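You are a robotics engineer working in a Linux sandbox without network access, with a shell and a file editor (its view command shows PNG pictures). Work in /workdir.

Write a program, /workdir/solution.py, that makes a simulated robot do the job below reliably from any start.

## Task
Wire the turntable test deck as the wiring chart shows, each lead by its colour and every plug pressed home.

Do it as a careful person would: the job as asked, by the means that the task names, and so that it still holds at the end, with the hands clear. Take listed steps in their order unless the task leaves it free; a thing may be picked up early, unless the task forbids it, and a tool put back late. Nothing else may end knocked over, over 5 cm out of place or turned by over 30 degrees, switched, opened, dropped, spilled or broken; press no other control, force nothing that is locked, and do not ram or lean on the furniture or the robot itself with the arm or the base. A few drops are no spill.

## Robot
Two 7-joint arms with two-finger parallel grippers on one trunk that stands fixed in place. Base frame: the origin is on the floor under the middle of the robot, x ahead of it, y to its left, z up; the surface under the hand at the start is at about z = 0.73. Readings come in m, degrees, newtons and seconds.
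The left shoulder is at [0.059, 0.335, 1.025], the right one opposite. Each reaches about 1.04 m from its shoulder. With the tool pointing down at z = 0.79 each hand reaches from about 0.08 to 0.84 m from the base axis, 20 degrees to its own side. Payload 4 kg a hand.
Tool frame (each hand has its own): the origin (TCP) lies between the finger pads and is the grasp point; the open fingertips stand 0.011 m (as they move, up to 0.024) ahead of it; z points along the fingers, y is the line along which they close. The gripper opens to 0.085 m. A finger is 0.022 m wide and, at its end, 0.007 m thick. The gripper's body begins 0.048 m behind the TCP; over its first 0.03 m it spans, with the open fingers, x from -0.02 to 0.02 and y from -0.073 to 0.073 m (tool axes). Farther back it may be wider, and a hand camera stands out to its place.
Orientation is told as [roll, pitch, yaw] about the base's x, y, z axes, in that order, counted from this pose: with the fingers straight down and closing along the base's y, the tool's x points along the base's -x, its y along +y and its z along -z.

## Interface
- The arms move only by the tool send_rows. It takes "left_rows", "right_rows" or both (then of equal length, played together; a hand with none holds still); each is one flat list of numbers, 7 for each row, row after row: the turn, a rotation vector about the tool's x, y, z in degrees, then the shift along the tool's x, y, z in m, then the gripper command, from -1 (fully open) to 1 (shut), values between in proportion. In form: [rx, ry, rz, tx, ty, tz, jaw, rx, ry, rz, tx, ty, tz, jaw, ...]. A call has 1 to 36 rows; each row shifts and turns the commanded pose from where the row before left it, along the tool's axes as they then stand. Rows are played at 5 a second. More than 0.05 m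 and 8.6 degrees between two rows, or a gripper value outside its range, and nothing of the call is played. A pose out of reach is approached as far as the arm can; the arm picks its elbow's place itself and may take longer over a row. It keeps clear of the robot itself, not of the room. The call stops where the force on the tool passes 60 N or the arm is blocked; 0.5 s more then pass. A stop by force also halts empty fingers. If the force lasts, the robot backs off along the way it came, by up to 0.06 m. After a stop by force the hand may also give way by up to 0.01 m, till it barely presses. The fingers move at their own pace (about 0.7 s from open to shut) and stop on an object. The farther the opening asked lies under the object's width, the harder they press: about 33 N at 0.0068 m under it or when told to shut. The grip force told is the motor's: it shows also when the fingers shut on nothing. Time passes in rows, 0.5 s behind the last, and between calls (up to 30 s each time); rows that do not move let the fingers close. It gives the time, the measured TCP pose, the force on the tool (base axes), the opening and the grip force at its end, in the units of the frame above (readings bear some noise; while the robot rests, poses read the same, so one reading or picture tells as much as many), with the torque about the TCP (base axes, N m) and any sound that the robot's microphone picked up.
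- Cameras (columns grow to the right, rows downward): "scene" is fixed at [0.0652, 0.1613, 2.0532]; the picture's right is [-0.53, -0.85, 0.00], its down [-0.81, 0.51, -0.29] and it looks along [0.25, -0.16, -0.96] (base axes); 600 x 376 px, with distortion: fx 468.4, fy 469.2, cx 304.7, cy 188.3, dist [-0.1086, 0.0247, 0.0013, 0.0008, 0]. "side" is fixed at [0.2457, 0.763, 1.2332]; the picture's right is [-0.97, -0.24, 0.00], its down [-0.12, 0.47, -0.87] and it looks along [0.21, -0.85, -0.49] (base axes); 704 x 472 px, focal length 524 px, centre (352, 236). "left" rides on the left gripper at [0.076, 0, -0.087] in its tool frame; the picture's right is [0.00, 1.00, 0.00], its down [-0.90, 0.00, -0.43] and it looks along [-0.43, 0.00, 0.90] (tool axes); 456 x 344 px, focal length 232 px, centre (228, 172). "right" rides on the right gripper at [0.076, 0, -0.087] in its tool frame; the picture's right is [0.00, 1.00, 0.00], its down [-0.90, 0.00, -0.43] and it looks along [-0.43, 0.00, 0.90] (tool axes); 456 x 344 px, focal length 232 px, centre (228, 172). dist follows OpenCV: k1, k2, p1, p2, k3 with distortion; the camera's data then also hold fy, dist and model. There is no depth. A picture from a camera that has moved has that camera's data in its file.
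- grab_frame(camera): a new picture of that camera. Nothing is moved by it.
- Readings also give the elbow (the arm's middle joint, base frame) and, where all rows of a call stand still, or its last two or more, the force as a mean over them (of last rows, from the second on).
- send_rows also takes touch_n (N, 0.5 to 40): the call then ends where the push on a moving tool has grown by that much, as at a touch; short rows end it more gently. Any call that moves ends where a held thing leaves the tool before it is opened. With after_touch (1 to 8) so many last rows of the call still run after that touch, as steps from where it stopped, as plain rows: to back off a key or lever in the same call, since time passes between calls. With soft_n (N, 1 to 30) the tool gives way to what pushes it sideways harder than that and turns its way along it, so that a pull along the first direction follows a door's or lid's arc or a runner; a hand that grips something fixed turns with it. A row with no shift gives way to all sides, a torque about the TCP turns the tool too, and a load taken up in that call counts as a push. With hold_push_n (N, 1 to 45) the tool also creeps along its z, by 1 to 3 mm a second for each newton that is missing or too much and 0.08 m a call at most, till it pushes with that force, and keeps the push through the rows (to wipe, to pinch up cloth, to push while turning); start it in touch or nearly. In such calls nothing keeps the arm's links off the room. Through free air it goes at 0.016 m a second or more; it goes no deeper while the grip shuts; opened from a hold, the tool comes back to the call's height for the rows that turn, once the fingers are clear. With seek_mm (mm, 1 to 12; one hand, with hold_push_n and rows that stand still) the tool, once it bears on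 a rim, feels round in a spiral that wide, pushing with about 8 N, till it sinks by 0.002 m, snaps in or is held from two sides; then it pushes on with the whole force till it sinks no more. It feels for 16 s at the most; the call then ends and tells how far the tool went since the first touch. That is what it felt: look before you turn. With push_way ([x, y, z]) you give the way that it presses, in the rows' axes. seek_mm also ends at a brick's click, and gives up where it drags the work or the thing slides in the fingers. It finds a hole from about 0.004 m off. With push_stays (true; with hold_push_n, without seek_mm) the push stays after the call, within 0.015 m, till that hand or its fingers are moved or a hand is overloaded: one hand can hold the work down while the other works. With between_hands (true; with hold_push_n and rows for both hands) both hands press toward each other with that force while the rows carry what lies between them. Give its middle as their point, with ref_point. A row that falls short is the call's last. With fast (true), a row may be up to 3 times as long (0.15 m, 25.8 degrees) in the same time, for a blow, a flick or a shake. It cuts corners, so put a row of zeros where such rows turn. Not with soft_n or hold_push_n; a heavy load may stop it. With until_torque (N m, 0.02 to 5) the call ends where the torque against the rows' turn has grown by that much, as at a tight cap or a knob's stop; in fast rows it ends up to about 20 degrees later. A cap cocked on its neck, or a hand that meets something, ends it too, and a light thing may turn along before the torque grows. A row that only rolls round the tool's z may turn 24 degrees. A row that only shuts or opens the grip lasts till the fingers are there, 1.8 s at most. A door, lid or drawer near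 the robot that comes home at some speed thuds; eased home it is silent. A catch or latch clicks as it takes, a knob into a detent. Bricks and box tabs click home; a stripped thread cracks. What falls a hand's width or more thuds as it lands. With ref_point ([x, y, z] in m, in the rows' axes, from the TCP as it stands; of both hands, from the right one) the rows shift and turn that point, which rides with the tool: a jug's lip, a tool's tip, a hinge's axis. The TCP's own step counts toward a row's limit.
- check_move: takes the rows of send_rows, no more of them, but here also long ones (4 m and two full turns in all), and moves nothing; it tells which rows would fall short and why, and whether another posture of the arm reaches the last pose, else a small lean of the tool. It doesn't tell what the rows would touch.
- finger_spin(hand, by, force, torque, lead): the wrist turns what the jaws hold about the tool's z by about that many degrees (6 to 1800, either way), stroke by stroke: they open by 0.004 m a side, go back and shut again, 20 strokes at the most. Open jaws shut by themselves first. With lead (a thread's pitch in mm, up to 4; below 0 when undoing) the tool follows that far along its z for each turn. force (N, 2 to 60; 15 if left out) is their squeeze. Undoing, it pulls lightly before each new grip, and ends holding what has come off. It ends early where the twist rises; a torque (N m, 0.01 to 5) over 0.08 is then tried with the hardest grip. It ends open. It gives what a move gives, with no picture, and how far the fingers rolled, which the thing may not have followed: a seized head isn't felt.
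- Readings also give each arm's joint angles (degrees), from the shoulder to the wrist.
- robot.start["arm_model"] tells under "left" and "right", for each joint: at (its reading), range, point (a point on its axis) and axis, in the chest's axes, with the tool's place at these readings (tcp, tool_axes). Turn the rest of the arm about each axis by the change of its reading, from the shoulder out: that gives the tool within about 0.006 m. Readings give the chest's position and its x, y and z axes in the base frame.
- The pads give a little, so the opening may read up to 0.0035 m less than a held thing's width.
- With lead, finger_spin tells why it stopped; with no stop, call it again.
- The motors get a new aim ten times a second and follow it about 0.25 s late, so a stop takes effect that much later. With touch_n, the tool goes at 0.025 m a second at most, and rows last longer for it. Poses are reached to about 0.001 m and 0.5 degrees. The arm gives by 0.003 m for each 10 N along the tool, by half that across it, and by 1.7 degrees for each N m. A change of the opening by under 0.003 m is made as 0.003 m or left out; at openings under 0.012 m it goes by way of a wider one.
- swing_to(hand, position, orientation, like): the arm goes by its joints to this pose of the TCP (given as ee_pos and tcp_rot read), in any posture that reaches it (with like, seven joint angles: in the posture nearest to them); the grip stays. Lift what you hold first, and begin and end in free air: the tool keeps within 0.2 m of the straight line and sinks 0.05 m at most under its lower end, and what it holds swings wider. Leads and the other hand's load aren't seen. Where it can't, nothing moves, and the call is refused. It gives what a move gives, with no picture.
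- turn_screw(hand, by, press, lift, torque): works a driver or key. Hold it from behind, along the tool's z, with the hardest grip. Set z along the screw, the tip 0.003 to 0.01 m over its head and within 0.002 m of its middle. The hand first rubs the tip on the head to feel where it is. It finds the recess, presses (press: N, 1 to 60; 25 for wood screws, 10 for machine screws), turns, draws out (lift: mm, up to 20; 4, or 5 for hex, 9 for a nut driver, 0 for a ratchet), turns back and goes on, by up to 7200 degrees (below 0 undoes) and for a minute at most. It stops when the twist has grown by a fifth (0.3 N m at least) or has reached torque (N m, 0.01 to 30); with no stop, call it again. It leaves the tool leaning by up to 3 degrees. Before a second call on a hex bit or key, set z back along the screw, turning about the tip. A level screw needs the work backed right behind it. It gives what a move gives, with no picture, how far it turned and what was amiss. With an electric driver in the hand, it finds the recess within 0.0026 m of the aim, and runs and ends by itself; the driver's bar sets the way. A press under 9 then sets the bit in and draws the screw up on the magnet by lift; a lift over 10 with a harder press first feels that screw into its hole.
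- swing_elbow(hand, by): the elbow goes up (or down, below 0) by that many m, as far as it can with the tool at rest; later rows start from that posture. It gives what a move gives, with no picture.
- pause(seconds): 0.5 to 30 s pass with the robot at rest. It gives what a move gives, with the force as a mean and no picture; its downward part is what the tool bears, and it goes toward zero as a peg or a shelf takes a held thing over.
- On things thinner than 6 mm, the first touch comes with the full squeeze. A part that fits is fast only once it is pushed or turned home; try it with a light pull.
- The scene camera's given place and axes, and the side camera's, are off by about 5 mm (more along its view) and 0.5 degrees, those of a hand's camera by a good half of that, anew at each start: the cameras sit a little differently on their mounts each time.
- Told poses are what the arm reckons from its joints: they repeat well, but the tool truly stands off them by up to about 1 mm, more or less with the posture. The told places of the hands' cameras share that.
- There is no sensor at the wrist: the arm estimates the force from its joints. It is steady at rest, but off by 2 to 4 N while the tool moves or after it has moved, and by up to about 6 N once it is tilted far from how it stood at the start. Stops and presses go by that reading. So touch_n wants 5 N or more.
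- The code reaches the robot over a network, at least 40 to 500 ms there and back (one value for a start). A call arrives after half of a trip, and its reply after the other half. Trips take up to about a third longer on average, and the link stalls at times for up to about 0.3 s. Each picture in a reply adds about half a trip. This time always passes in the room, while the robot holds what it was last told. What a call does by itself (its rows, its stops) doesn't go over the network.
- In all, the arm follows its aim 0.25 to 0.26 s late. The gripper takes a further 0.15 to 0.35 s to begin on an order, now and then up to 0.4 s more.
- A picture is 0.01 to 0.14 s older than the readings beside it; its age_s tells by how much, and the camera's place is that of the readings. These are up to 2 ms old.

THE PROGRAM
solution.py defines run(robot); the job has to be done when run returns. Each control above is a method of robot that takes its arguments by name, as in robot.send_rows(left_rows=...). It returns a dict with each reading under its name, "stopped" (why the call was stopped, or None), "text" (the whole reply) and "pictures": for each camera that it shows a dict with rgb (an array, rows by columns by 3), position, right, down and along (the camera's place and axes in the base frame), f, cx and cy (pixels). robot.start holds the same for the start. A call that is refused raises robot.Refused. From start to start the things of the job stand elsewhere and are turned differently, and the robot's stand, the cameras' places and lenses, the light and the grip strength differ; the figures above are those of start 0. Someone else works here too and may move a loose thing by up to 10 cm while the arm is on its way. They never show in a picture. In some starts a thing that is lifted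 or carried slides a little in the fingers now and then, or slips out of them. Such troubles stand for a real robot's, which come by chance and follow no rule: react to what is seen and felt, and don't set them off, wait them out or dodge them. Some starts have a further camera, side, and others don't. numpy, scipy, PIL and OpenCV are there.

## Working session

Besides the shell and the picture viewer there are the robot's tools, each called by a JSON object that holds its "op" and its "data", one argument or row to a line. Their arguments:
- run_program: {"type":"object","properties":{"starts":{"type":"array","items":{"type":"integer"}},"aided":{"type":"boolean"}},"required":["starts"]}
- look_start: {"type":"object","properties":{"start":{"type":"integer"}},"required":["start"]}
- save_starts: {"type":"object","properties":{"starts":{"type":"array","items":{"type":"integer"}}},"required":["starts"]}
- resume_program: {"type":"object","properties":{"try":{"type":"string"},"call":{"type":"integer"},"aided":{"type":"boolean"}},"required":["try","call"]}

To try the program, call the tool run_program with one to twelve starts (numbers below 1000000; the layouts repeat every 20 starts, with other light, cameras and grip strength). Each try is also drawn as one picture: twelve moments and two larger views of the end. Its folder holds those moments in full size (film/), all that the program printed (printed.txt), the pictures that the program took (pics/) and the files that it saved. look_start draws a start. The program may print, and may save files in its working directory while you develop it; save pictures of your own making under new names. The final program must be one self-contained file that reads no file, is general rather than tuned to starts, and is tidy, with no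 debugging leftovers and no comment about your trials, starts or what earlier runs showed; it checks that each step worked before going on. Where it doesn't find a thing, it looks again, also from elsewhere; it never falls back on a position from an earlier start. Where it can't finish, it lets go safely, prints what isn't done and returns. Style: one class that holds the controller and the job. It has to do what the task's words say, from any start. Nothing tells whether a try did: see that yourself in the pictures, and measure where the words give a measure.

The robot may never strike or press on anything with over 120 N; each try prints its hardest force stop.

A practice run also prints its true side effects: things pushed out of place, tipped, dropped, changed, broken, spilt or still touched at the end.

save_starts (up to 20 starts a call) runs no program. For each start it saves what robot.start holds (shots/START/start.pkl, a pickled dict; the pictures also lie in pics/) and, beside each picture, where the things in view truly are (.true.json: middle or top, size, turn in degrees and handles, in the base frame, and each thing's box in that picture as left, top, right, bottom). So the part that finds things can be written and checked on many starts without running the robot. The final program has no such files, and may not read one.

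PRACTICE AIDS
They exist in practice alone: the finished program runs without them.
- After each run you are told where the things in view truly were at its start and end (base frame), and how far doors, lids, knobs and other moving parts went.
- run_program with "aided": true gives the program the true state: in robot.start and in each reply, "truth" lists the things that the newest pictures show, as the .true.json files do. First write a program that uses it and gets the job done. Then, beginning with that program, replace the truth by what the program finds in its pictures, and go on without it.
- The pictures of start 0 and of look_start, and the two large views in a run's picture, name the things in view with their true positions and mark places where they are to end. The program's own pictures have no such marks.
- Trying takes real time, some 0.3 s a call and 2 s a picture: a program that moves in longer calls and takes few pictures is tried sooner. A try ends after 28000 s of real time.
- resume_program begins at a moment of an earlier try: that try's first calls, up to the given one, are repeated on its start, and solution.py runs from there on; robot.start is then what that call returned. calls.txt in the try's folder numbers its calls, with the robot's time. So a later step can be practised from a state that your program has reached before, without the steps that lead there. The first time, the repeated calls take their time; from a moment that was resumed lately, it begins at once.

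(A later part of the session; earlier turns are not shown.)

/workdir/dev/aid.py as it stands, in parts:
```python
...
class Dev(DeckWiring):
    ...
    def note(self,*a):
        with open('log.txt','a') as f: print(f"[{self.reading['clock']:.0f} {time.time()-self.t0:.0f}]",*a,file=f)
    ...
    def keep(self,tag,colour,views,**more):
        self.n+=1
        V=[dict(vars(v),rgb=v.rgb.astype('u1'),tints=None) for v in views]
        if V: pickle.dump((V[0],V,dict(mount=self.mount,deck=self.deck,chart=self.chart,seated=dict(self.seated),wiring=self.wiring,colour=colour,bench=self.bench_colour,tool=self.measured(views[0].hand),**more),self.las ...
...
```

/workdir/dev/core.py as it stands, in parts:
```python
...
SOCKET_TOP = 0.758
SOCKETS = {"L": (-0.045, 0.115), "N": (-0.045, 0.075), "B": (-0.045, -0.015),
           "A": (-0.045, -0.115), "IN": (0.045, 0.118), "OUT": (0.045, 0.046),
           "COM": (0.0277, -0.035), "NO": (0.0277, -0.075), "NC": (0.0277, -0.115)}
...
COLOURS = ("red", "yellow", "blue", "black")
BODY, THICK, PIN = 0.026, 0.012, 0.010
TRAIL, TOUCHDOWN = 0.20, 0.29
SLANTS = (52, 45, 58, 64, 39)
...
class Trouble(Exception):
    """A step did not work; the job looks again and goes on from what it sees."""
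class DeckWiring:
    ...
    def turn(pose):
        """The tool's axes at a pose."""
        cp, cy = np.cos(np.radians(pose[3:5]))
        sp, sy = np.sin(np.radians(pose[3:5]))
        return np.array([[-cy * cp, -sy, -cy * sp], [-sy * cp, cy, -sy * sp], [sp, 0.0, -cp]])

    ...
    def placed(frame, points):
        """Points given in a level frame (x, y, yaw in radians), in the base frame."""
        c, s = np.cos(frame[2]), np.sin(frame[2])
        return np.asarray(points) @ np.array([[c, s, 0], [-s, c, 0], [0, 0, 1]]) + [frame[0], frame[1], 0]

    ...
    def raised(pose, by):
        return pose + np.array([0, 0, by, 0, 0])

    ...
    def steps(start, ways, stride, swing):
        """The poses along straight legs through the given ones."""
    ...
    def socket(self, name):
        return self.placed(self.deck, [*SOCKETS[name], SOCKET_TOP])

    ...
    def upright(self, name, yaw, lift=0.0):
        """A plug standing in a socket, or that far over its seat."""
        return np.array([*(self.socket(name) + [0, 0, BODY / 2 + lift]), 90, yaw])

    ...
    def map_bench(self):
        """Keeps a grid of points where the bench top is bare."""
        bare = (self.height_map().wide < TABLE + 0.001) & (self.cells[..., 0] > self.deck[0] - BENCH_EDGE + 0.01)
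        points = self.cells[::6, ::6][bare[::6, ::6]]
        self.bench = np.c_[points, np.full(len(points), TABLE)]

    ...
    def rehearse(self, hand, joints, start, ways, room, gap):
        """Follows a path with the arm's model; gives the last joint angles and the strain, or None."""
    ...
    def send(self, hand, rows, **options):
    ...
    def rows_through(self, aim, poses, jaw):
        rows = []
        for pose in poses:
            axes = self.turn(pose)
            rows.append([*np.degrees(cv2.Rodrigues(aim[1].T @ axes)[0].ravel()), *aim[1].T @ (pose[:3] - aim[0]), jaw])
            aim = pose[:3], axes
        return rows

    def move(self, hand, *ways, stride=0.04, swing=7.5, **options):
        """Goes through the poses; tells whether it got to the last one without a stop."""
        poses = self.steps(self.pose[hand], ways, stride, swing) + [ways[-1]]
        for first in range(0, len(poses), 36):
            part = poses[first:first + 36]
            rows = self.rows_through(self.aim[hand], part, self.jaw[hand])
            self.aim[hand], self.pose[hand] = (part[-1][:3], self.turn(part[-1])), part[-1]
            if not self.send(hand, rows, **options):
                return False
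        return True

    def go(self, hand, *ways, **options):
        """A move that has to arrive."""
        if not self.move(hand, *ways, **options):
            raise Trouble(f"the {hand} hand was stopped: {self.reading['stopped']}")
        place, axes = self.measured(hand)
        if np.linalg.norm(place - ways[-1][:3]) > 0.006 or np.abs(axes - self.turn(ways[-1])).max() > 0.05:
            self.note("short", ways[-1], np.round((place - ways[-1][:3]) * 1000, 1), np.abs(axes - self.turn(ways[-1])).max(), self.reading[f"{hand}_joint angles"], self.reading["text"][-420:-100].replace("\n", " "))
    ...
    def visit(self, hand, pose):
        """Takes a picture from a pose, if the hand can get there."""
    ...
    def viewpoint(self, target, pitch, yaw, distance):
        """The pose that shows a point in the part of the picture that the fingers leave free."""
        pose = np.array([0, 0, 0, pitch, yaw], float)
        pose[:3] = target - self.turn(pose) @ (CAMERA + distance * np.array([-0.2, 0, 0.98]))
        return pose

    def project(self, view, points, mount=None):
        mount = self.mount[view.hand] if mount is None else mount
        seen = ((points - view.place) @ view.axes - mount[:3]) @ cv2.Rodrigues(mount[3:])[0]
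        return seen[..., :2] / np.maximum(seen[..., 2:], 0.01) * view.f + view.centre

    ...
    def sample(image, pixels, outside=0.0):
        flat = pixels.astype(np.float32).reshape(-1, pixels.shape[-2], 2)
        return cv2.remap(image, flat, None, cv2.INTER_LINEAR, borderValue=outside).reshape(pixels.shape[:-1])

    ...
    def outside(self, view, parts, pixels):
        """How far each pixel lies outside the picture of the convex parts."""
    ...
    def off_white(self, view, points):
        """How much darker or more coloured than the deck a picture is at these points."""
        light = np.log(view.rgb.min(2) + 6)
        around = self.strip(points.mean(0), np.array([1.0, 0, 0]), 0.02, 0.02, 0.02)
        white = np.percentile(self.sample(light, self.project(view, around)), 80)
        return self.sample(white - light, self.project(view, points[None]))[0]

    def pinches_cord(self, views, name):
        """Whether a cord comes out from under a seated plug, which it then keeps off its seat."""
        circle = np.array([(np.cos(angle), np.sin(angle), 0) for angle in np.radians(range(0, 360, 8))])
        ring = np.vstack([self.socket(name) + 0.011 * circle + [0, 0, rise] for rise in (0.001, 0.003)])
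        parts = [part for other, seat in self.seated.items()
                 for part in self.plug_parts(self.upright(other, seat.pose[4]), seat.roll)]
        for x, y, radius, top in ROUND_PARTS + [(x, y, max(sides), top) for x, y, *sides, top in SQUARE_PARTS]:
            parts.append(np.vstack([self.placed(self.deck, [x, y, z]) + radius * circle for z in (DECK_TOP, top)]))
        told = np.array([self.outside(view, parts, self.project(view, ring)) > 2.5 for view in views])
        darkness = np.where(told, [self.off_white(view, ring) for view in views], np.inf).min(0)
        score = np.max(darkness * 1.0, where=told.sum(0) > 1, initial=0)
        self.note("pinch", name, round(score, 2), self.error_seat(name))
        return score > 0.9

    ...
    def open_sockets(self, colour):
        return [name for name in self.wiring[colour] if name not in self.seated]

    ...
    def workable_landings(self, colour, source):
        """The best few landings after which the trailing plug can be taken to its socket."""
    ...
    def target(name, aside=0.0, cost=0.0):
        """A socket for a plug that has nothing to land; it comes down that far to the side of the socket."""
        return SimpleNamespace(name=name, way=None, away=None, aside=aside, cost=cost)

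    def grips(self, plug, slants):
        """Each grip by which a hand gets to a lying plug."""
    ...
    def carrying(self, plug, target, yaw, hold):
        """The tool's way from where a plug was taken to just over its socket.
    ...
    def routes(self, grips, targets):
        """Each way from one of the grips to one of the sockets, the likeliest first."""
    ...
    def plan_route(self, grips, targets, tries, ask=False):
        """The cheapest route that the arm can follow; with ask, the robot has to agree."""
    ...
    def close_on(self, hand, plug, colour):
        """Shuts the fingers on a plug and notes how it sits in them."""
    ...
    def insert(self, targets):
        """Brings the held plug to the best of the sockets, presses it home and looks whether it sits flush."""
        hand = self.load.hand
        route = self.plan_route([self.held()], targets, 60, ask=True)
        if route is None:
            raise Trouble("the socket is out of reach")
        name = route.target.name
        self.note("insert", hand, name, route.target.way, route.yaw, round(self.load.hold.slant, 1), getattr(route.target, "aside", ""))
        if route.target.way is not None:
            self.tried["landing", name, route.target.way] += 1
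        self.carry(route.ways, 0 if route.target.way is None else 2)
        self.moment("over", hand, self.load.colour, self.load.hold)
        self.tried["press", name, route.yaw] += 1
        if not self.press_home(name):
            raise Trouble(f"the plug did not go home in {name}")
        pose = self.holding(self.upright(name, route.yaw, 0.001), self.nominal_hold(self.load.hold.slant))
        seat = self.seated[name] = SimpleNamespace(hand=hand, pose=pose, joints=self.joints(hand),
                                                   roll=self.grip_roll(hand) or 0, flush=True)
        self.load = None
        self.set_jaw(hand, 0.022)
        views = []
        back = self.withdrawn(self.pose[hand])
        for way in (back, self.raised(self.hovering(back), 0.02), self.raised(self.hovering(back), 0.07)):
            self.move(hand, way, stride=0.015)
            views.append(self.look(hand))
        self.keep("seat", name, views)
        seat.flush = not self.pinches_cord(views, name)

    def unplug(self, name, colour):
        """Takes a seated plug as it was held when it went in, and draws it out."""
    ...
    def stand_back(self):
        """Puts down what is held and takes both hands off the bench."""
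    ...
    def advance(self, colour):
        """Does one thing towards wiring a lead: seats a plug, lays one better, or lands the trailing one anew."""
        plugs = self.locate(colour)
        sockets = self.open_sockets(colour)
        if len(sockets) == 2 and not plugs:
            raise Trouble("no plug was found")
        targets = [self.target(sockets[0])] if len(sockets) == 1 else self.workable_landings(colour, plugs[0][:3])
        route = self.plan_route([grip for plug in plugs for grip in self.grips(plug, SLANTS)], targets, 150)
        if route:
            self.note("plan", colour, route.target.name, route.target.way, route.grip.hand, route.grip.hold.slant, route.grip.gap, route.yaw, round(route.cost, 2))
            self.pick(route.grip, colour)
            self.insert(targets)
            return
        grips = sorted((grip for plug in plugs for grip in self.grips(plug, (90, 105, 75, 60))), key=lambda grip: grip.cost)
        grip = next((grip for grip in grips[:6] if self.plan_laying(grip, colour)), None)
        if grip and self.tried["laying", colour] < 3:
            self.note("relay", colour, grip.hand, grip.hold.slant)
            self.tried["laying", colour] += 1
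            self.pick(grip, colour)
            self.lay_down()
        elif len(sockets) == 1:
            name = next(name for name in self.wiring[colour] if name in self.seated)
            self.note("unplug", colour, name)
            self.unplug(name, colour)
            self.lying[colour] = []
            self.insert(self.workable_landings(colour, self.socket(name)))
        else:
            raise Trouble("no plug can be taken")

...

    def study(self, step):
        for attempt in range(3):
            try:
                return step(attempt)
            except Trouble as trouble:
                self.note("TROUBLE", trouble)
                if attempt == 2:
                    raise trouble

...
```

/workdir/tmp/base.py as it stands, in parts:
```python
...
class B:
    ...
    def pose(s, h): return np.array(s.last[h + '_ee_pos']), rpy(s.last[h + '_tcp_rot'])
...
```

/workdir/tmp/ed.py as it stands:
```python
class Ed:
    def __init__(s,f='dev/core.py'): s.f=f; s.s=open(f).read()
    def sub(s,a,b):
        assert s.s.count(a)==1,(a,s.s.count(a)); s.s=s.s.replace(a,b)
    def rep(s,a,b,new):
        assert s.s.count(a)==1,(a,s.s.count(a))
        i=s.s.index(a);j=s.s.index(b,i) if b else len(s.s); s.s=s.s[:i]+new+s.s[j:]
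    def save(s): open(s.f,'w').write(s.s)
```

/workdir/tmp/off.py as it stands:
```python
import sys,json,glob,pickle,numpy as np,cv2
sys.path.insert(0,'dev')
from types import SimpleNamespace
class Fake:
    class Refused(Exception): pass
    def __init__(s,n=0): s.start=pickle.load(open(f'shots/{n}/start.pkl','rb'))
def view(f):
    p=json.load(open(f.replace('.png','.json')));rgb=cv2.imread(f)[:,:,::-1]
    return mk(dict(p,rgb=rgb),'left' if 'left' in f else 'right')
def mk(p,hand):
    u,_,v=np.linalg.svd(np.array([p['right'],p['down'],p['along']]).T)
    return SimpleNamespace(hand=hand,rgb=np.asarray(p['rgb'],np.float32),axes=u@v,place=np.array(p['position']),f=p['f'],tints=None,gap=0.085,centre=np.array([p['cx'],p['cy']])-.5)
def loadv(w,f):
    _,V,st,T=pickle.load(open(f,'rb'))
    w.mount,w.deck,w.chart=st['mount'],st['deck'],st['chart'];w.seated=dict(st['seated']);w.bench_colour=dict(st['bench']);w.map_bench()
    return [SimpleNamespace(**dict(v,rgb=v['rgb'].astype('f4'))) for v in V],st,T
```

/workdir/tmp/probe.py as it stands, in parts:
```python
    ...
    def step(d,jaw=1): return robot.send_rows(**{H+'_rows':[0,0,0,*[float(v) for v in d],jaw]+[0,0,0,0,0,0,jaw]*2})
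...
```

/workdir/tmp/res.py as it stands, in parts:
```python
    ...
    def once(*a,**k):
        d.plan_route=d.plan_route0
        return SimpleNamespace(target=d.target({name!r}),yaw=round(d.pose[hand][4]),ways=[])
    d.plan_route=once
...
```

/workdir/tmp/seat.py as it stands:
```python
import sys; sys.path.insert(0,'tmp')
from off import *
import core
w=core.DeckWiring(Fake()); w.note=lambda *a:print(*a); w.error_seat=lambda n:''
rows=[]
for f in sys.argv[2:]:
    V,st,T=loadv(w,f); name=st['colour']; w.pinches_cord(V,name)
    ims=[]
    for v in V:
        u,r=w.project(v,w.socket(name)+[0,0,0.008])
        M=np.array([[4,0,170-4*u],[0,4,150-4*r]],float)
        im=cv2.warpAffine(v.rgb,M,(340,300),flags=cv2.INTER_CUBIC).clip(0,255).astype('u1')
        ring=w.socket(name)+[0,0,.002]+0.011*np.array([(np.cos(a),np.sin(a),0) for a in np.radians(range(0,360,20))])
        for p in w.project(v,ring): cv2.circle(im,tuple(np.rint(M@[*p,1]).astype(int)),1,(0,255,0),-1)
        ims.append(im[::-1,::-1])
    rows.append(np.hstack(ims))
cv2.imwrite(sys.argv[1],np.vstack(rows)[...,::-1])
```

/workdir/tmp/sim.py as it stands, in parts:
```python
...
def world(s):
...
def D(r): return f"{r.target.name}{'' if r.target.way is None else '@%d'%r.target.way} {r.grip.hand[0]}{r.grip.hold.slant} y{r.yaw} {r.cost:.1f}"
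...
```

View /workdir/tmp/o.png

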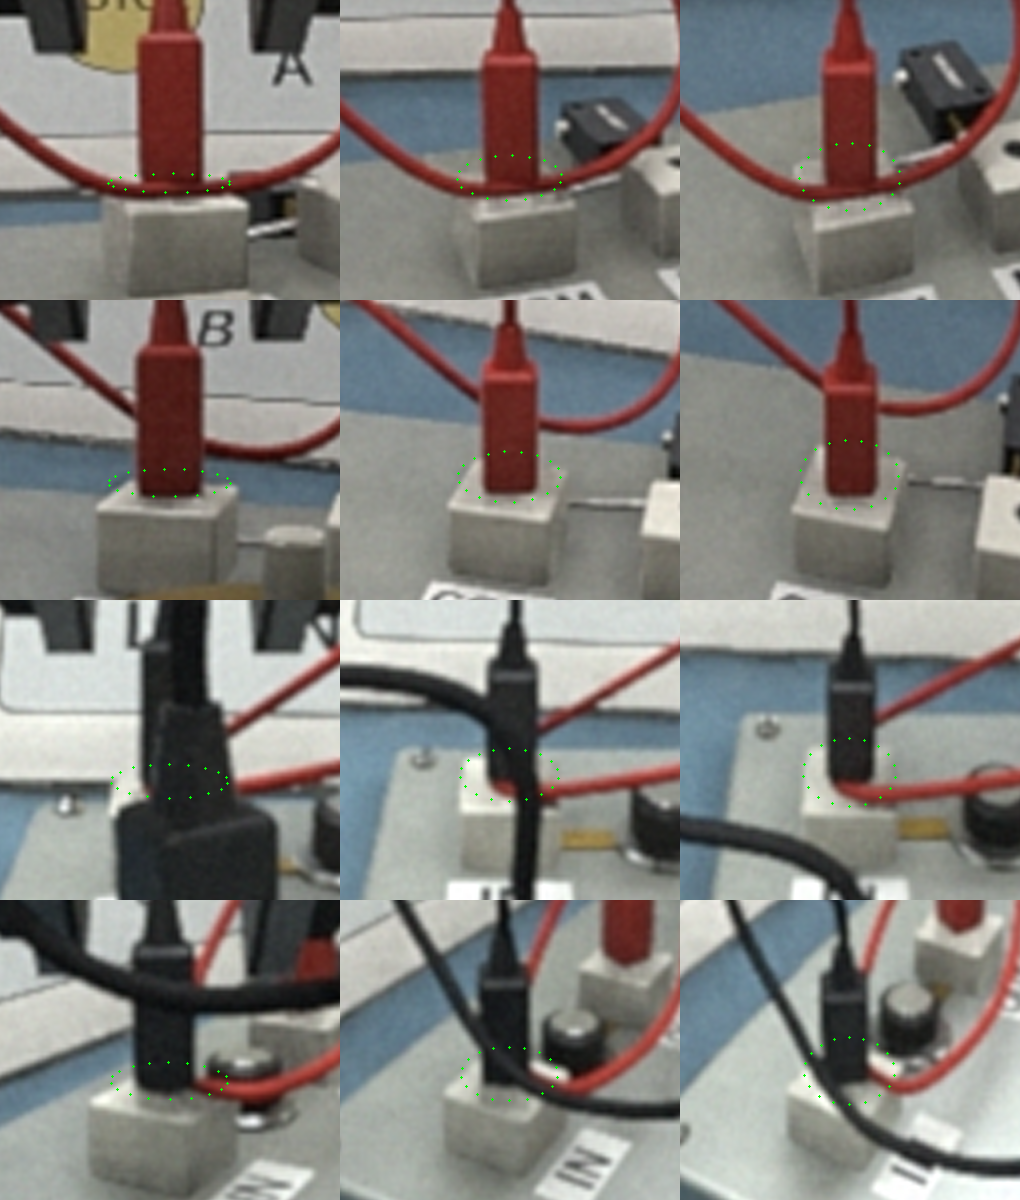

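```bash
cd /workdir && cat > tmp/e2.py <<'E'
import sys; sys.path.insert(0,'tmp')
from ed import Ed
e=Ed()
e.sub('''TRAIL, TOUCHDOWN = 0.20, 0.29
''','''TRAIL, TOUCHDOWN, CROSSING = 0.20, 0.29, 0.89
''')
e.rep('''        told = np.array([self.outside''','''        self.note("pinch"''','''        told = np.any([self.outside(view, parts, self.project(view, ring)) > 2 for view in views[1:]], 0)
        score = np.max(np.min([self.off_white(view, ring) for view in views], 0), where=told, initial=0)
''')
e.sub("for rise in (0.001, 0.003)])","for rise in (0.0005, 0.002, 0.0035)])")
e.rep('''    def target(name, aside=0.0''','''    def grips(self''','''    def target(name, inward, aside=0.0, cost=0.0):
        """A socket for a plug that has nothing to land: it rises towards a point, and may come in from the side."""
        return SimpleNamespace(name=name, way=None, away=None, inward=inward, aside=aside, cost=cost)

''')
e.rep('''            aside = np.r_[target.aside''','''        else:
            hang''','''            aside = np.r_[target.aside * self.turn(over)[:, 1], 0, 0]
            half = np.r_[0.55 * plug[:2] + 0.45 * target.inward[:2], CROSSING, (plug[3:] + over[3:]) / 2]
            plugs = [self.raised(plug, 0.04), half, self.raised(over + aside, CROSSING - over[2])]
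            plugs += [self.raised(over + aside, -0.03), self.raised(over, -0.03)] if target.aside else [over]
''')
e.sub('''        A first plug is lifted till the other hangs free, which is then set down and drawn towards the socket.
''','''        A first plug is lifted till the other hangs free, which is then set down and drawn towards the socket.
        A second plug goes over the cords that arch up from the deck.
''')
e.sub('''            route = self.plan_route(self.grips(trailing, SLANTS[:3]), [self.target(landing.other)], 30)
''','''            route = self.plan_route(self.grips(trailing, SLANTS[:3]), [self.target(landing.other, self.socket(landing.name))], 30)
''')
e.sub('''        targets = [self.target(sockets[0])] if len(sockets) == 1 else self.workable_landings(colour, plugs[0][:3])
''','''        taken = [name for name in self.wiring[colour] if name in self.seated]
        targets = [self.target(sockets[0], self.socket(taken[0]))] if taken else self.workable_landings(colour, plugs[0][:3])
''')
e.rep('''        elif len(sockets) == 1:
            name = next''','''        else:
            raise Trouble("no plug can''','''        elif taken:
            self.note("unplug", colour, taken)
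            self.replug(taken[0], colour)
''')
e.rep('''    def free_cords(self''','''    def study(self''','''    def replug(self, name, colour):
        """Draws a plug out and seats it by another way: a first plug with a new landing, a second from the side."""
        self.tried["replug", name] += 1
        self.unplug(name, colour)
        self.lying[colour] = []
        if len(self.open_sockets(colour)) == 2:
            self.insert(self.workable_landings(colour, self.socket(name)))
        else:
            side = 0.03 * (-1) ** self.tried["replug", name]
            self.insert([self.target(name, self.deck, aside, cost) for aside, cost in ((side, 0), (-side, 2), (0, 4))])

    def free_cords(self, colour):
        """Seats anew each plug of a lead that pinches a cord."""
        while True:
            pinching = [name for name in self.wiring[colour]
                        if name in self.seated and not self.seated[name].flush and self.tried["replug", name] < 5]
            if not pinching:
                return
            self.replug(pinching[0], colour)

''')
e.sub("self.upright(name, route.yaw, 0.001), self.nominal","self.upright(name, route.yaw, 0.002), self.nominal")
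e.sub("self.close_on(hand, self.upright(name, seat.pose[4]), colour)","self.close_on(hand, self.upright(name, seat.pose[4], 0.001), colour)")
e.save()
E
python tmp/e2.py && python tmp/seat.py tmp/o.png runs/016_start2/*seat.pkl runs/017_start3/*seat.pkl; sed -i 's/d.target({name!r})/d.target({name!r},d.deck)/' tmp/res.py; cat tmp/sim.py
```

```text
pinch COM 1.26 
pinch COM 0.06 
pinch IN 1.19 
pinch IN 0.97 
from off import *
from core import *
import time,os
np.set_printoptions(suppress=True,precision=3,linewidth=200)
DeckWiring.note=lambda s,*a: None
def world(s):
    w=DeckWiring(Fake(s))
    T={}
    for f in glob.glob(f'shots/{s}/pics/*.true.json'):
        for t in json.load(open(f))['things']: T[t['name'],tuple(t['centre'])]=t
    T=list(T.values());g=lambda n:[t for t in T if t['name']==n]
    for n,o in (('scrap tray',(.03,-.525)),('display lens',(.13,.44)),('circuit board',(.13,.575)),('backing plate',(-.055,.545))):
        if g(n): w.deck=np.array([*(np.array(g(n)[0]['centre'][:2])+o),0])
    assert w.deck is not None,[t['name'] for t in T]
    t=g('wiring chart')[0];yaw=np.radians(t['yaw']+90)
    w.chart=np.array([t['centre'][0]-0.0965*np.cos(yaw),t['centre'][1]-0.0965*np.sin(yaw),yaw])
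    w.wiring={'red':('OUT','COM'),'yellow':('A','NO'),'blue':('N','B'),'black':('L','IN')}
    L=w.cells-w.deck[:2]
    w.things=((abs(L[...,0]+.03)<.1)&(abs(L[...,1]-.525)<.08))|((abs(L[...,0]+.13)<.035)&(abs(L[...,1]+.44)<.015))|((abs(L[...,0]+.13)<.05)&(abs(L[...,1]+.575)<.09))
    if os.path.exists(f'runs/006_start{s}'):
        T=list({(t['name'],tuple(t['centre'])):t for t in T+sum([pickle.load(open(f'runs/006_start{s}/{h}_survey.pkl','rb'))[2] for h in SIDES],[])}.values())
    for c in COLOURS:
        w.lying[c]=[]
        for t in g(c+' plug'):
            p=np.array([*t['centre'],0,t['yaw']+90.]);p[:3]-=.005*w.pointing(p);w.lying[c].append(p)
        m=np.zeros(MAP_SHAPE,'f4');P=(np.array(g(c+' lead')[0]['corners'] if g(c+' lead') else [[0,0]]*2)[:,:2]-MAP_CORNER)/MAP_CELL
        cv2.polylines(m,[np.rint(P[:,::-1]).astype('i4')],False,1,1)
        for p in w.lying[c]:
            Q=(np.array([p[:2]+k*w.pointing(p)[:2] for k in(-.012,.012)])-MAP_CORNER)/MAP_CELL
            cv2.polylines(m,[np.rint(Q[:,::-1]).astype('i4')],False,1,5)
        w.cords[c]=m
    return w
def D(r): return f"{r.target.name}{'' if r.target.way is None else '@%d'%r.target.way} {r.grip.hand[0]}{r.grip.hold.slant} y{r.yaw} {r.cost:.1f}"
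if __name__=='__main__':
  rng=np.random.default_rng(0)
  for s in map(int,sys.argv[1:]):
    w=world(s);cols=list(w.wiring);out=[];t0=time.time()
    while cols:
        c=sorted(cols,key=['red','black','yellow','blue'].index)[0];cols.remove(c);plugs=w.lying[c]
        if not plugs: out.append(c+' unseen');continue
        tg=w.workable_landings(c,plugs[0][:3]);G=[g for p in plugs for g in w.grips(p,SLANTS)]
        r=w.plan_route(G,tg,150)
        w.lying[c]=[];w.cords[c]*=0
        if not r:
            out.append(f'{c} NONE(g{len(G)},t{len(tg)})')
            for n in w.wiring[c]: w.seated[n]=None
            continue
        w.seated[r.target.name]=None
        a=np.radians(r.target.way+rng.normal()*6)
        p=np.array([*(w.socket(r.target.name)[:2]+.21*np.array([np.cos(a),np.sin(a)])),.7365,0,r.target.way+180+rng.normal()*20])
        r2=w.plan_route(w.grips(p,SLANTS),[w.target(r.target.other)],150)
        w.seated[r.target.other]=None
        out.append(D(r)+' > '+(D(r2) if r2 else 'NONE'))
    print(s,' | '.join(out),round(time.time()-t0),flush=True)
```

```bash
cd /workdir && cat > tmp/e3.py <<'E'
import sys; sys.path.insert(0,'tmp')
from ed import Ed
e=Ed()
e.sub("return score > 0.9","return score > 0.7")
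e.sub('''        return self.sample(white - light, self.project(view, points[None]))[0]
''','''        return self.sample(white - light, self.project(view, points[None]), 9.0)[0]

    def check_deck(self):
        """Looks at the deck from three sides and forgets each plug that no longer stands in its socket."""
        middle = self.placed(self.deck, [0, 0, SOCKET_TOP])
        views = []
        for hand, pitch, yaw in (("left", -22, 0), ("left", -18, 75), ("right", -18, -75)):
            views += self.visit(hand, self.viewpoint(middle, pitch, yaw, 0.32))
        self.keep("deck", None, views)
        if not views:
            raise Trouble("the deck could not be looked at")
        self.popped = False
        for name in list(self.seated):
            body = self.socket(name) + np.outer(np.linspace(0.008, BODY - 0.002, 9), [0, 0, 1])
            self.note("stands", name, round(np.median(np.min([self.off_white(view, body) for view in views], 0)), 2))
            if np.median(np.min([self.off_white(view, body) for view in views], 0)) < 0.5:
                del self.seated[name]
''')
e.rep('''        poses = self.steps(self.pose[hand], ways, stride, swing) + [ways[-1]]''','''        return True

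    def go''','''        poses = self.steps(self.pose[hand], ways, stride, swing) + [ways[-1]]
        level = self.turn(self.pose[hand])
        roll = np.degrees(cv2.Rodrigues(self.aim[hand][1].T @ level)[0].ravel())
        count = int(np.linalg.norm(roll) > 1) * int(np.ceil(np.linalg.norm(roll) / 8))
        rows = [[*roll / count, 0, 0, 0, self.jaw[hand]] for _ in range(count)]
        if rows:
            self.aim[hand] = self.aim[hand][0], level
        while poses:
            part, poses = poses[:36 - len(rows)], poses[36 - len(rows):]
            rows += self.rows_through(self.aim[hand], part, self.jaw[hand])
            self.aim[hand], self.pose[hand] = (part[-1][:3], self.turn(part[-1])), part[-1]
            if not self.send(hand, rows, **options):
                return False
            rows = []
''')
e.rep('    def study(self, step):',None,'''    def persist(self, step):
        """Does a step that looks for something, from elsewhere if it fails."""
        for attempt in range(4):
            try:
                return step(attempt)
            except (Trouble, self.robot.Refused) as trouble:
                self.note("TROUBLE", trouble)
                print(f"Looking again: {trouble}.")
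        raise Trouble("looking again did not help")

    def wire(self, colour):
        """Works at one lead till both of its plugs are seated, or too many steps have been spent on it."""
        for _ in range(7):
            if not self.open_sockets(colour):
                return
            try:
                self.advance(colour)
                self.free_cords(colour)
            except (Trouble, self.robot.Refused) as trouble:
                self.note("TROUBLE", colour, trouble)
                print(f"The {colour} lead needs another go: {trouble}.")
            self.stand_back()
            if self.popped:
                self.persist(self.check_deck)

    def unfinished(self):
        return [f"the {colour} plug is not home in {name}" for colour, names in self.wiring.items() for name in names
                if name not in self.seated or not self.seated[name].flush]

    def work(self):
        faults = []
        try:
            self.persist(self.study_deck)
            self.persist(self.study_chart)
            self.map_bench()
            for _ in range(3):
                for colour in sorted(COLOURS, key=lambda colour: -sum(SOCKETS[name][0] for name in self.wiring[colour])):
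                    self.wire(colour)
                self.persist(self.check_deck)
                if not any(self.open_sockets(colour) for colour in COLOURS):
                    break
        except (Trouble, self.robot.Refused) as trouble:
            faults.append(f"the work was broken off, as {trouble}")
        self.stand_back()
        faults += self.unfinished()
        print("Not done: " + "; ".join(faults) + "." if faults else "The deck is wired as the chart shows.")
''')
e.sub("    def check_deck(self):","    def check_deck(self, attempt):")
e.sub("self.viewpoint(middle, pitch, yaw, 0.32))","self.viewpoint(middle, pitch + 7 * attempt, yaw, 0.32))")
e.save()
e=Ed('tmp/sim.py')
e.sub("[w.target(r.target.other)]","[w.target(r.target.other,w.socket(r.target.name))]")
e.save()
E
python tmp/e3.py && cat dev/core.py dev/aid.py > solution.py && cd tmp && sed -i "s#sys.path.insert(0,'dev')#sys.path.insert(0,'/workdir/dev')#" off.py && cd .. && (python tmp/sim.py 0 1 2 3 4 5 6 7 8 9 > tmp/s1.txt & python tmp/sim.py 10 11 12 13 14 15 16 17 18 19 > tmp/s2.txt; wait; cat tmp/s1.txt tmp/s2.txt)
```

```text
0 OUT@120 l52 y30 3.7 > COM r58 y0 1.1 | IN@150 r52 y30 5.1 > L l58 y30 0.9 | NO@150 l52 y45 5.2 > A r58 y-15 0.6 | B@-120 r58 y-60 4.7 > N l45 y30 3.5 13
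1 OUT@120 l58 y0 4.4 > COM r52 y0 0.8 | IN@130 r52 y15 3.6 > L l58 y0 1.0 | A@120 l45 y30 5.6 > NONE | N@120 r45 y60 5.0 > B r45 y0 1.5 11
2 OUT@60 l52 y0 2.4 > COM l52 y30 1.6 | L@-120 r52 y-45 5.0 > IN l45 y255 3.5 | NO@150 l39 y90 7.8 > A l52 y15 0.6 | B@120 r52 y15 5.8 > N l52 y30 2.9 14
3 OUT@90 l52 y30 2.5 > COM r52 y0 0.7 | L@-120 r52 y-60 6.2 > IN l45 y0 1.8 | A@-120 l52 y-45 5.4 > NONE | B@-120 r52 y-60 5.3 > N r52 y30 1.8 11
4 OUT@90 l52 y30 3.6 > COM l52 y15 1.9 | L@-120 r52 y-30 4.6 > IN l52 y240 2.0 | NO@-180 l45 y75 6.2 > A l58 y0 0.4 | B@120 r52 y15 4.4 > N l58 y30 2.5 13
5 OUT@120 l52 y75 2.2 > COM l58 y0 0.7 | L@-120 r45 y-45 4.6 > IN l52 y-60 4.1 | NO@150 r39 y60 6.2 > A r52 y-30 0.3 | B@120 r45 y15 4.7 > N l52 y30 2.5 12
6 OUT@60 l52 y0 2.4 > COM l52 y30 1.8 | IN@90 l52 y15 4.5 > L l52 y270 0.8 | NO@150 r45 y60 7.4 > A l58 y-15 0.8 | B@120 r52 y15 4.9 > NONE 12
7 OUT@60 l58 y0 2.2 > COM r52 y0 1.0 | IN@130 r52 y15 4.2 > L r39 y-60 2.4 | NO@150 r52 y-270 5.7 > A r52 y-45 0.4 | B@-120 r52 y-60 4.8 > N r58 y30 3.4 11
8 OUT@120 l52 y30 3.0 > COM r45 y0 1.3 | IN@120 r52 y30 4.7 > L l52 y30 1.0 | yellow NONE(g4,t5) | B@-120 r45 y-60 4.2 > N r52 y30 1.8 11
9 OUT@-170 l58 y270 5.6 > COM l52 y15 0.2 | IN@140 r45 y15 4.1 > L l52 y30 0.9 | yellow NONE(g13,t5) | B@-120 r45 y-60 4.9 > N r52 y30 2.2 11
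10 OUT@80 l58 y0 3.8 > COM l52 y0 1.8 | IN@120 r52 y30 4.6 > L r58 y-45 1.9 | A@120 l58 y30 7.4 > NO r52 y-270 2.8 | B@-120 r58 y-45 4.7 > N l45 y30 2.8 11
11 OUT@90 l52 y0 3.3 > COM r58 y-15 2.1 | IN@120 r52 y15 5.1 > L l52 y0 1.6 | NO@150 l52 y45 6.9 > A r52 y-30 0.9 | B@-120 r45 y-60 4.4 > N r52 y15 2.1 12
12 OUT@110 l52 y75 2.4 > COM r45 y0 1.6 | L@-120 r45 y-45 6.1 > IN l45 y255 3.5 | NO@150 l39 y90 5.7 > A l52 y15 0.6 | B@-120 r45 y-60 4.6 > N l39 y60 4.5 14
13 OUT@90 l45 y30 3.0 > COM r52 y0 0.7 | IN@-160 r39 y-45 5.1 > L l52 y30 0.7 | NO@150 l39 y75 8.0 > A r52 y-30 0.4 | B@-120 r45 y-75 3.9 > N r52 y30 1.8 13
14 OUT@120 l52 y30 2.8 > COM l58 y0 1.7 | IN@150 r52 y30 4.7 > L l58 y30 0.8 | NO@150 r45 y45 5.8 > A r58 y-30 0.6 | B@-120 r58 y-60 4.5 > N l45 y30 3.6 12
15 OUT@70 l58 y0 3.5 > NONE | IN@-170 r58 y-45 7.3 > L l52 y15 0.4 | yellow NONE(g16,t5) | B@-120 r52 y-60 4.0 > N r58 y30 2.1 10
16 OUT@-180 l52 y240 4.0 > COM l52 y30 0.3 | IN@-170 r45 y-45 4.7 > L l52 y30 0.3 | NO@150 l45 y60 5.9 > A r52 y-45 0.4 | B@-120 r52 y-60 5.0 > NONE 14
17 OUT@90 l52 y30 4.4 > COM l58 y0 2.3 | L@-120 r52 y-30 4.6 > IN l52 y0 1.8 | A@120 l52 y45 6.0 > NO r52 y-255 2.2 | B@-120 r52 y-30 4.0 > N r58 y30 2.2 13
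18 OUT@130 l52 y75 4.0 > COM l58 y0 0.7 | IN@80 l52 y15 4.7 > L l52 y255 1.1 | NO@150 l45 y60 5.9 > A l52 y0 0.7 | B@-120 r52 y-60 4.5 > N r52 y30 1.8 13
19 OUT@60 l52 y15 2.1 > COM l52 y30 1.7 | IN@90 l52 y30 4.0 > L l52 y270 1.6 | yellow NONE(g12,t5) | B@-120 r45 y-60 4.8 > N r58 y30 2.1 13
```

```bash
cd /workdir && cat > tmp/sim3.py <<'E'
import sys; sys.path.insert(0,'tmp')
from sim import *
for s in map(int,sys.argv[1:]):
    w=world(s)
    for c in ('red','black'):
        w.lying[c]=[];w.cords[c]*=0
        for n in w.wiring[c]: w.seated[n]=None
    c='yellow';plugs=w.lying[c]
    print(s,'deck',w.deck,'chart',w.chart,[np.round(p,2) for p in plugs])
    tg=w.workable_landings(c,plugs[0][:3]);G=[g for p in plugs for g in w.grips(p,SLANTS)]
    print(' T',[(t.name,t.way,round(t.cost,1)) for t in tg]); print(' G',[(g.hand[0],g.hold.slant,round(g.cost,1)) for g in G])
    R=w.routes(G,tg);ok=[]
    for i,r in enumerate(R):
        g=r.grip;ways=w.carrying(g.plug,r.target,r.yaw,g.hold)
        o=w.rehearse(g.hand,g.joints,g.pose,ways,g.room,THICK)
        if o: ok.append((i,D(r),round(o[1],1)))
        if len(ok)>3: break
    print(' ',len(R),ok)
E
python tmp/sim3.py 8 9 15 19
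```

```text
8 deck [ 0.449 -0.01   0.   ] chart [ 0.577  0.047 -0.07 ] [array([0.47, 0.23, 0.74, 0.  , 2.  ]), array([0.47, 0.19, 0.74, 0.  , 2.  ])]
 T [('NO', 150, np.float64(2.5)), ('A', 120, np.float64(3.6)), ('NO', -160, np.float64(3.3)), ('NO', -80, np.float64(4.3)), ('A', -70, np.float64(5.8))]
 G [('l', 58, np.float64(0.8)), ('l', 64, np.float64(0.7)), ('l', 58, np.float64(1.3)), ('l', 64, np.float64(1.4))]
  64 []
9 deck [ 0.449 -0.01   0.   ] chart [0.573 0.091 0.   ] [array([ 0.29,  0.17,  0.74,  0.  , 18.  ]), array([ 0.31,  0.13,  0.74,  0.  , 18.  ])]
 T [('NO', -130, np.float64(1.8)), ('NO', -160, np.float64(2.3)), ('NO', 150, np.float64(2.2)), ('A', 120, np.float64(3.3)), ('A', -120, np.float64(4.1))]
 G [('l', 52, np.float64(0.1)), ('l', 45, np.float64(0.5)), ('l', 58, np.float64(0.4)), ('r', 58, np.float64(1.4)), ('l', 64, np.float64(0.6)), ('r', 64, np.float64(1.6)), ('l', 39, np.float64(1.1)), ('l', 52, np.float64(0.8)), ('r', 52, np.float64(2.3)), ('l', 58, np.float64(0.8)), ('r', 58, np.float64(1.8)), ('l', 64, np.float64(0.9)), ('r', 64, np.float64(1.9))]
  340 [(161, 'A@-120 l45 y-60 5.9', np.float64(0.1)), (175, 'A@-120 l52 y-45 6.1', 0.0), (176, 'A@-120 l52 y-60 6.1', np.float64(0.0)), (181, 'A@-120 l52 y-30 6.2', np.float64(1.0))]
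15 deck [ 0.499 -0.01   0.   ] chart [ 0.673  0.08  -0.07 ] [array([  0.36,   0.22,   0.74,   0.  , -36.  ]), array([  0.34,   0.19,   0.74,   0.  , -36.  ])]
 T [('NO', -140, np.float64(1.9)), ('NO', 150, np.float64(2.4)), ('A', 120, np.float64(3.3)), ('NO', -110, np.float64(3.0)), ('NO', -170, np.float64(2.7))]
 G [('l', 52, np.float64(0.5)), ('r', 52, np.float64(0.6)), ('l', 45, np.float64(1.0)), ('r', 45, np.float64(1.4)), ('l', 58, np.float64(0.4)), ('r', 58, np.float64(0.8)), ('l', 64, np.float64(0.6)), ('r', 64, np.float64(1.7)), ('l', 39, np.float64(1.9)), ('l', 52, np.float64(0.8)), ('r', 52, np.float64(0.7)), ('l', 45, np.float64(1.6)), ('r', 45, np.float64(1.8)), ('l', 58, np.float64(0.5)), ('r', 58, np.float64(1.1)), ('l', 64, np.float64(0.6))]
  462 [(222, 'NO@150 r45 y60 6.2', np.float64(1.9)), (243, 'NO@150 l39 y60 6.3', np.float64(0.7)), (255, 'A@120 r45 y60 6.4', np.float64(1.0)), (269, 'A@120 l39 y60 6.5', np.float64(0.8))]
19 deck [0.449 0.04  0.   ] chart [0.669 0.036 0.052] [array([ 0.29,  0.21,  0.74,  0.  , -4.  ]), array([ 0.29,  0.16,  0.74,  0.  , -4.  ])]
 T [('NO', -140, np.float64(1.8)), ('NO', 150, np.float64(2.2)), ('A', 120, np.float64(3.6)), ('NO', -170, np.float64(2.6)), ('NO', -80, np.float64(3.4))]
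 G [('l', 52, np.float64(0.4)), ('r', 52, np.float64(1.5)), ('l', 45, np.float64(1.1)), ('r', 45, np.float64(2.5)), ('l', 58, np.float64(0.5)), ('r', 58, np.float64(1.5)), ('l', 64, np.float64(0.7)), ('l', 39, np.float64(1.7)), ('l', 58, np.float64(1.7)), ('r', 58, np.float64(2.7)), ('l', 64, np.float64(1.4)), ('r', 64, np.float64(2.4))]
  376 [(268, 'A@120 l45 y180 7.8', np.float64(1.7)), (275, 'A@120 l52 y210 7.9', np.float64(0.5)), (281, 'A@120 l45 y195 8.1', np.float64(0.9)), (302, 'A@120 l45 y210 8.4', np.float64(0.2))]
```

```bash
cd /workdir && sed -i 's/targets, 150)/targets, 600)/; s/self.plan_route(\[self.held()\], targets, 60, ask=True)/self.plan_route([self.held()], targets, 150, ask=True)/' dev/core.py && cat dev/core.py dev/aid.py > solution.py && python -c "import solution"
```

```text
(no output)
```

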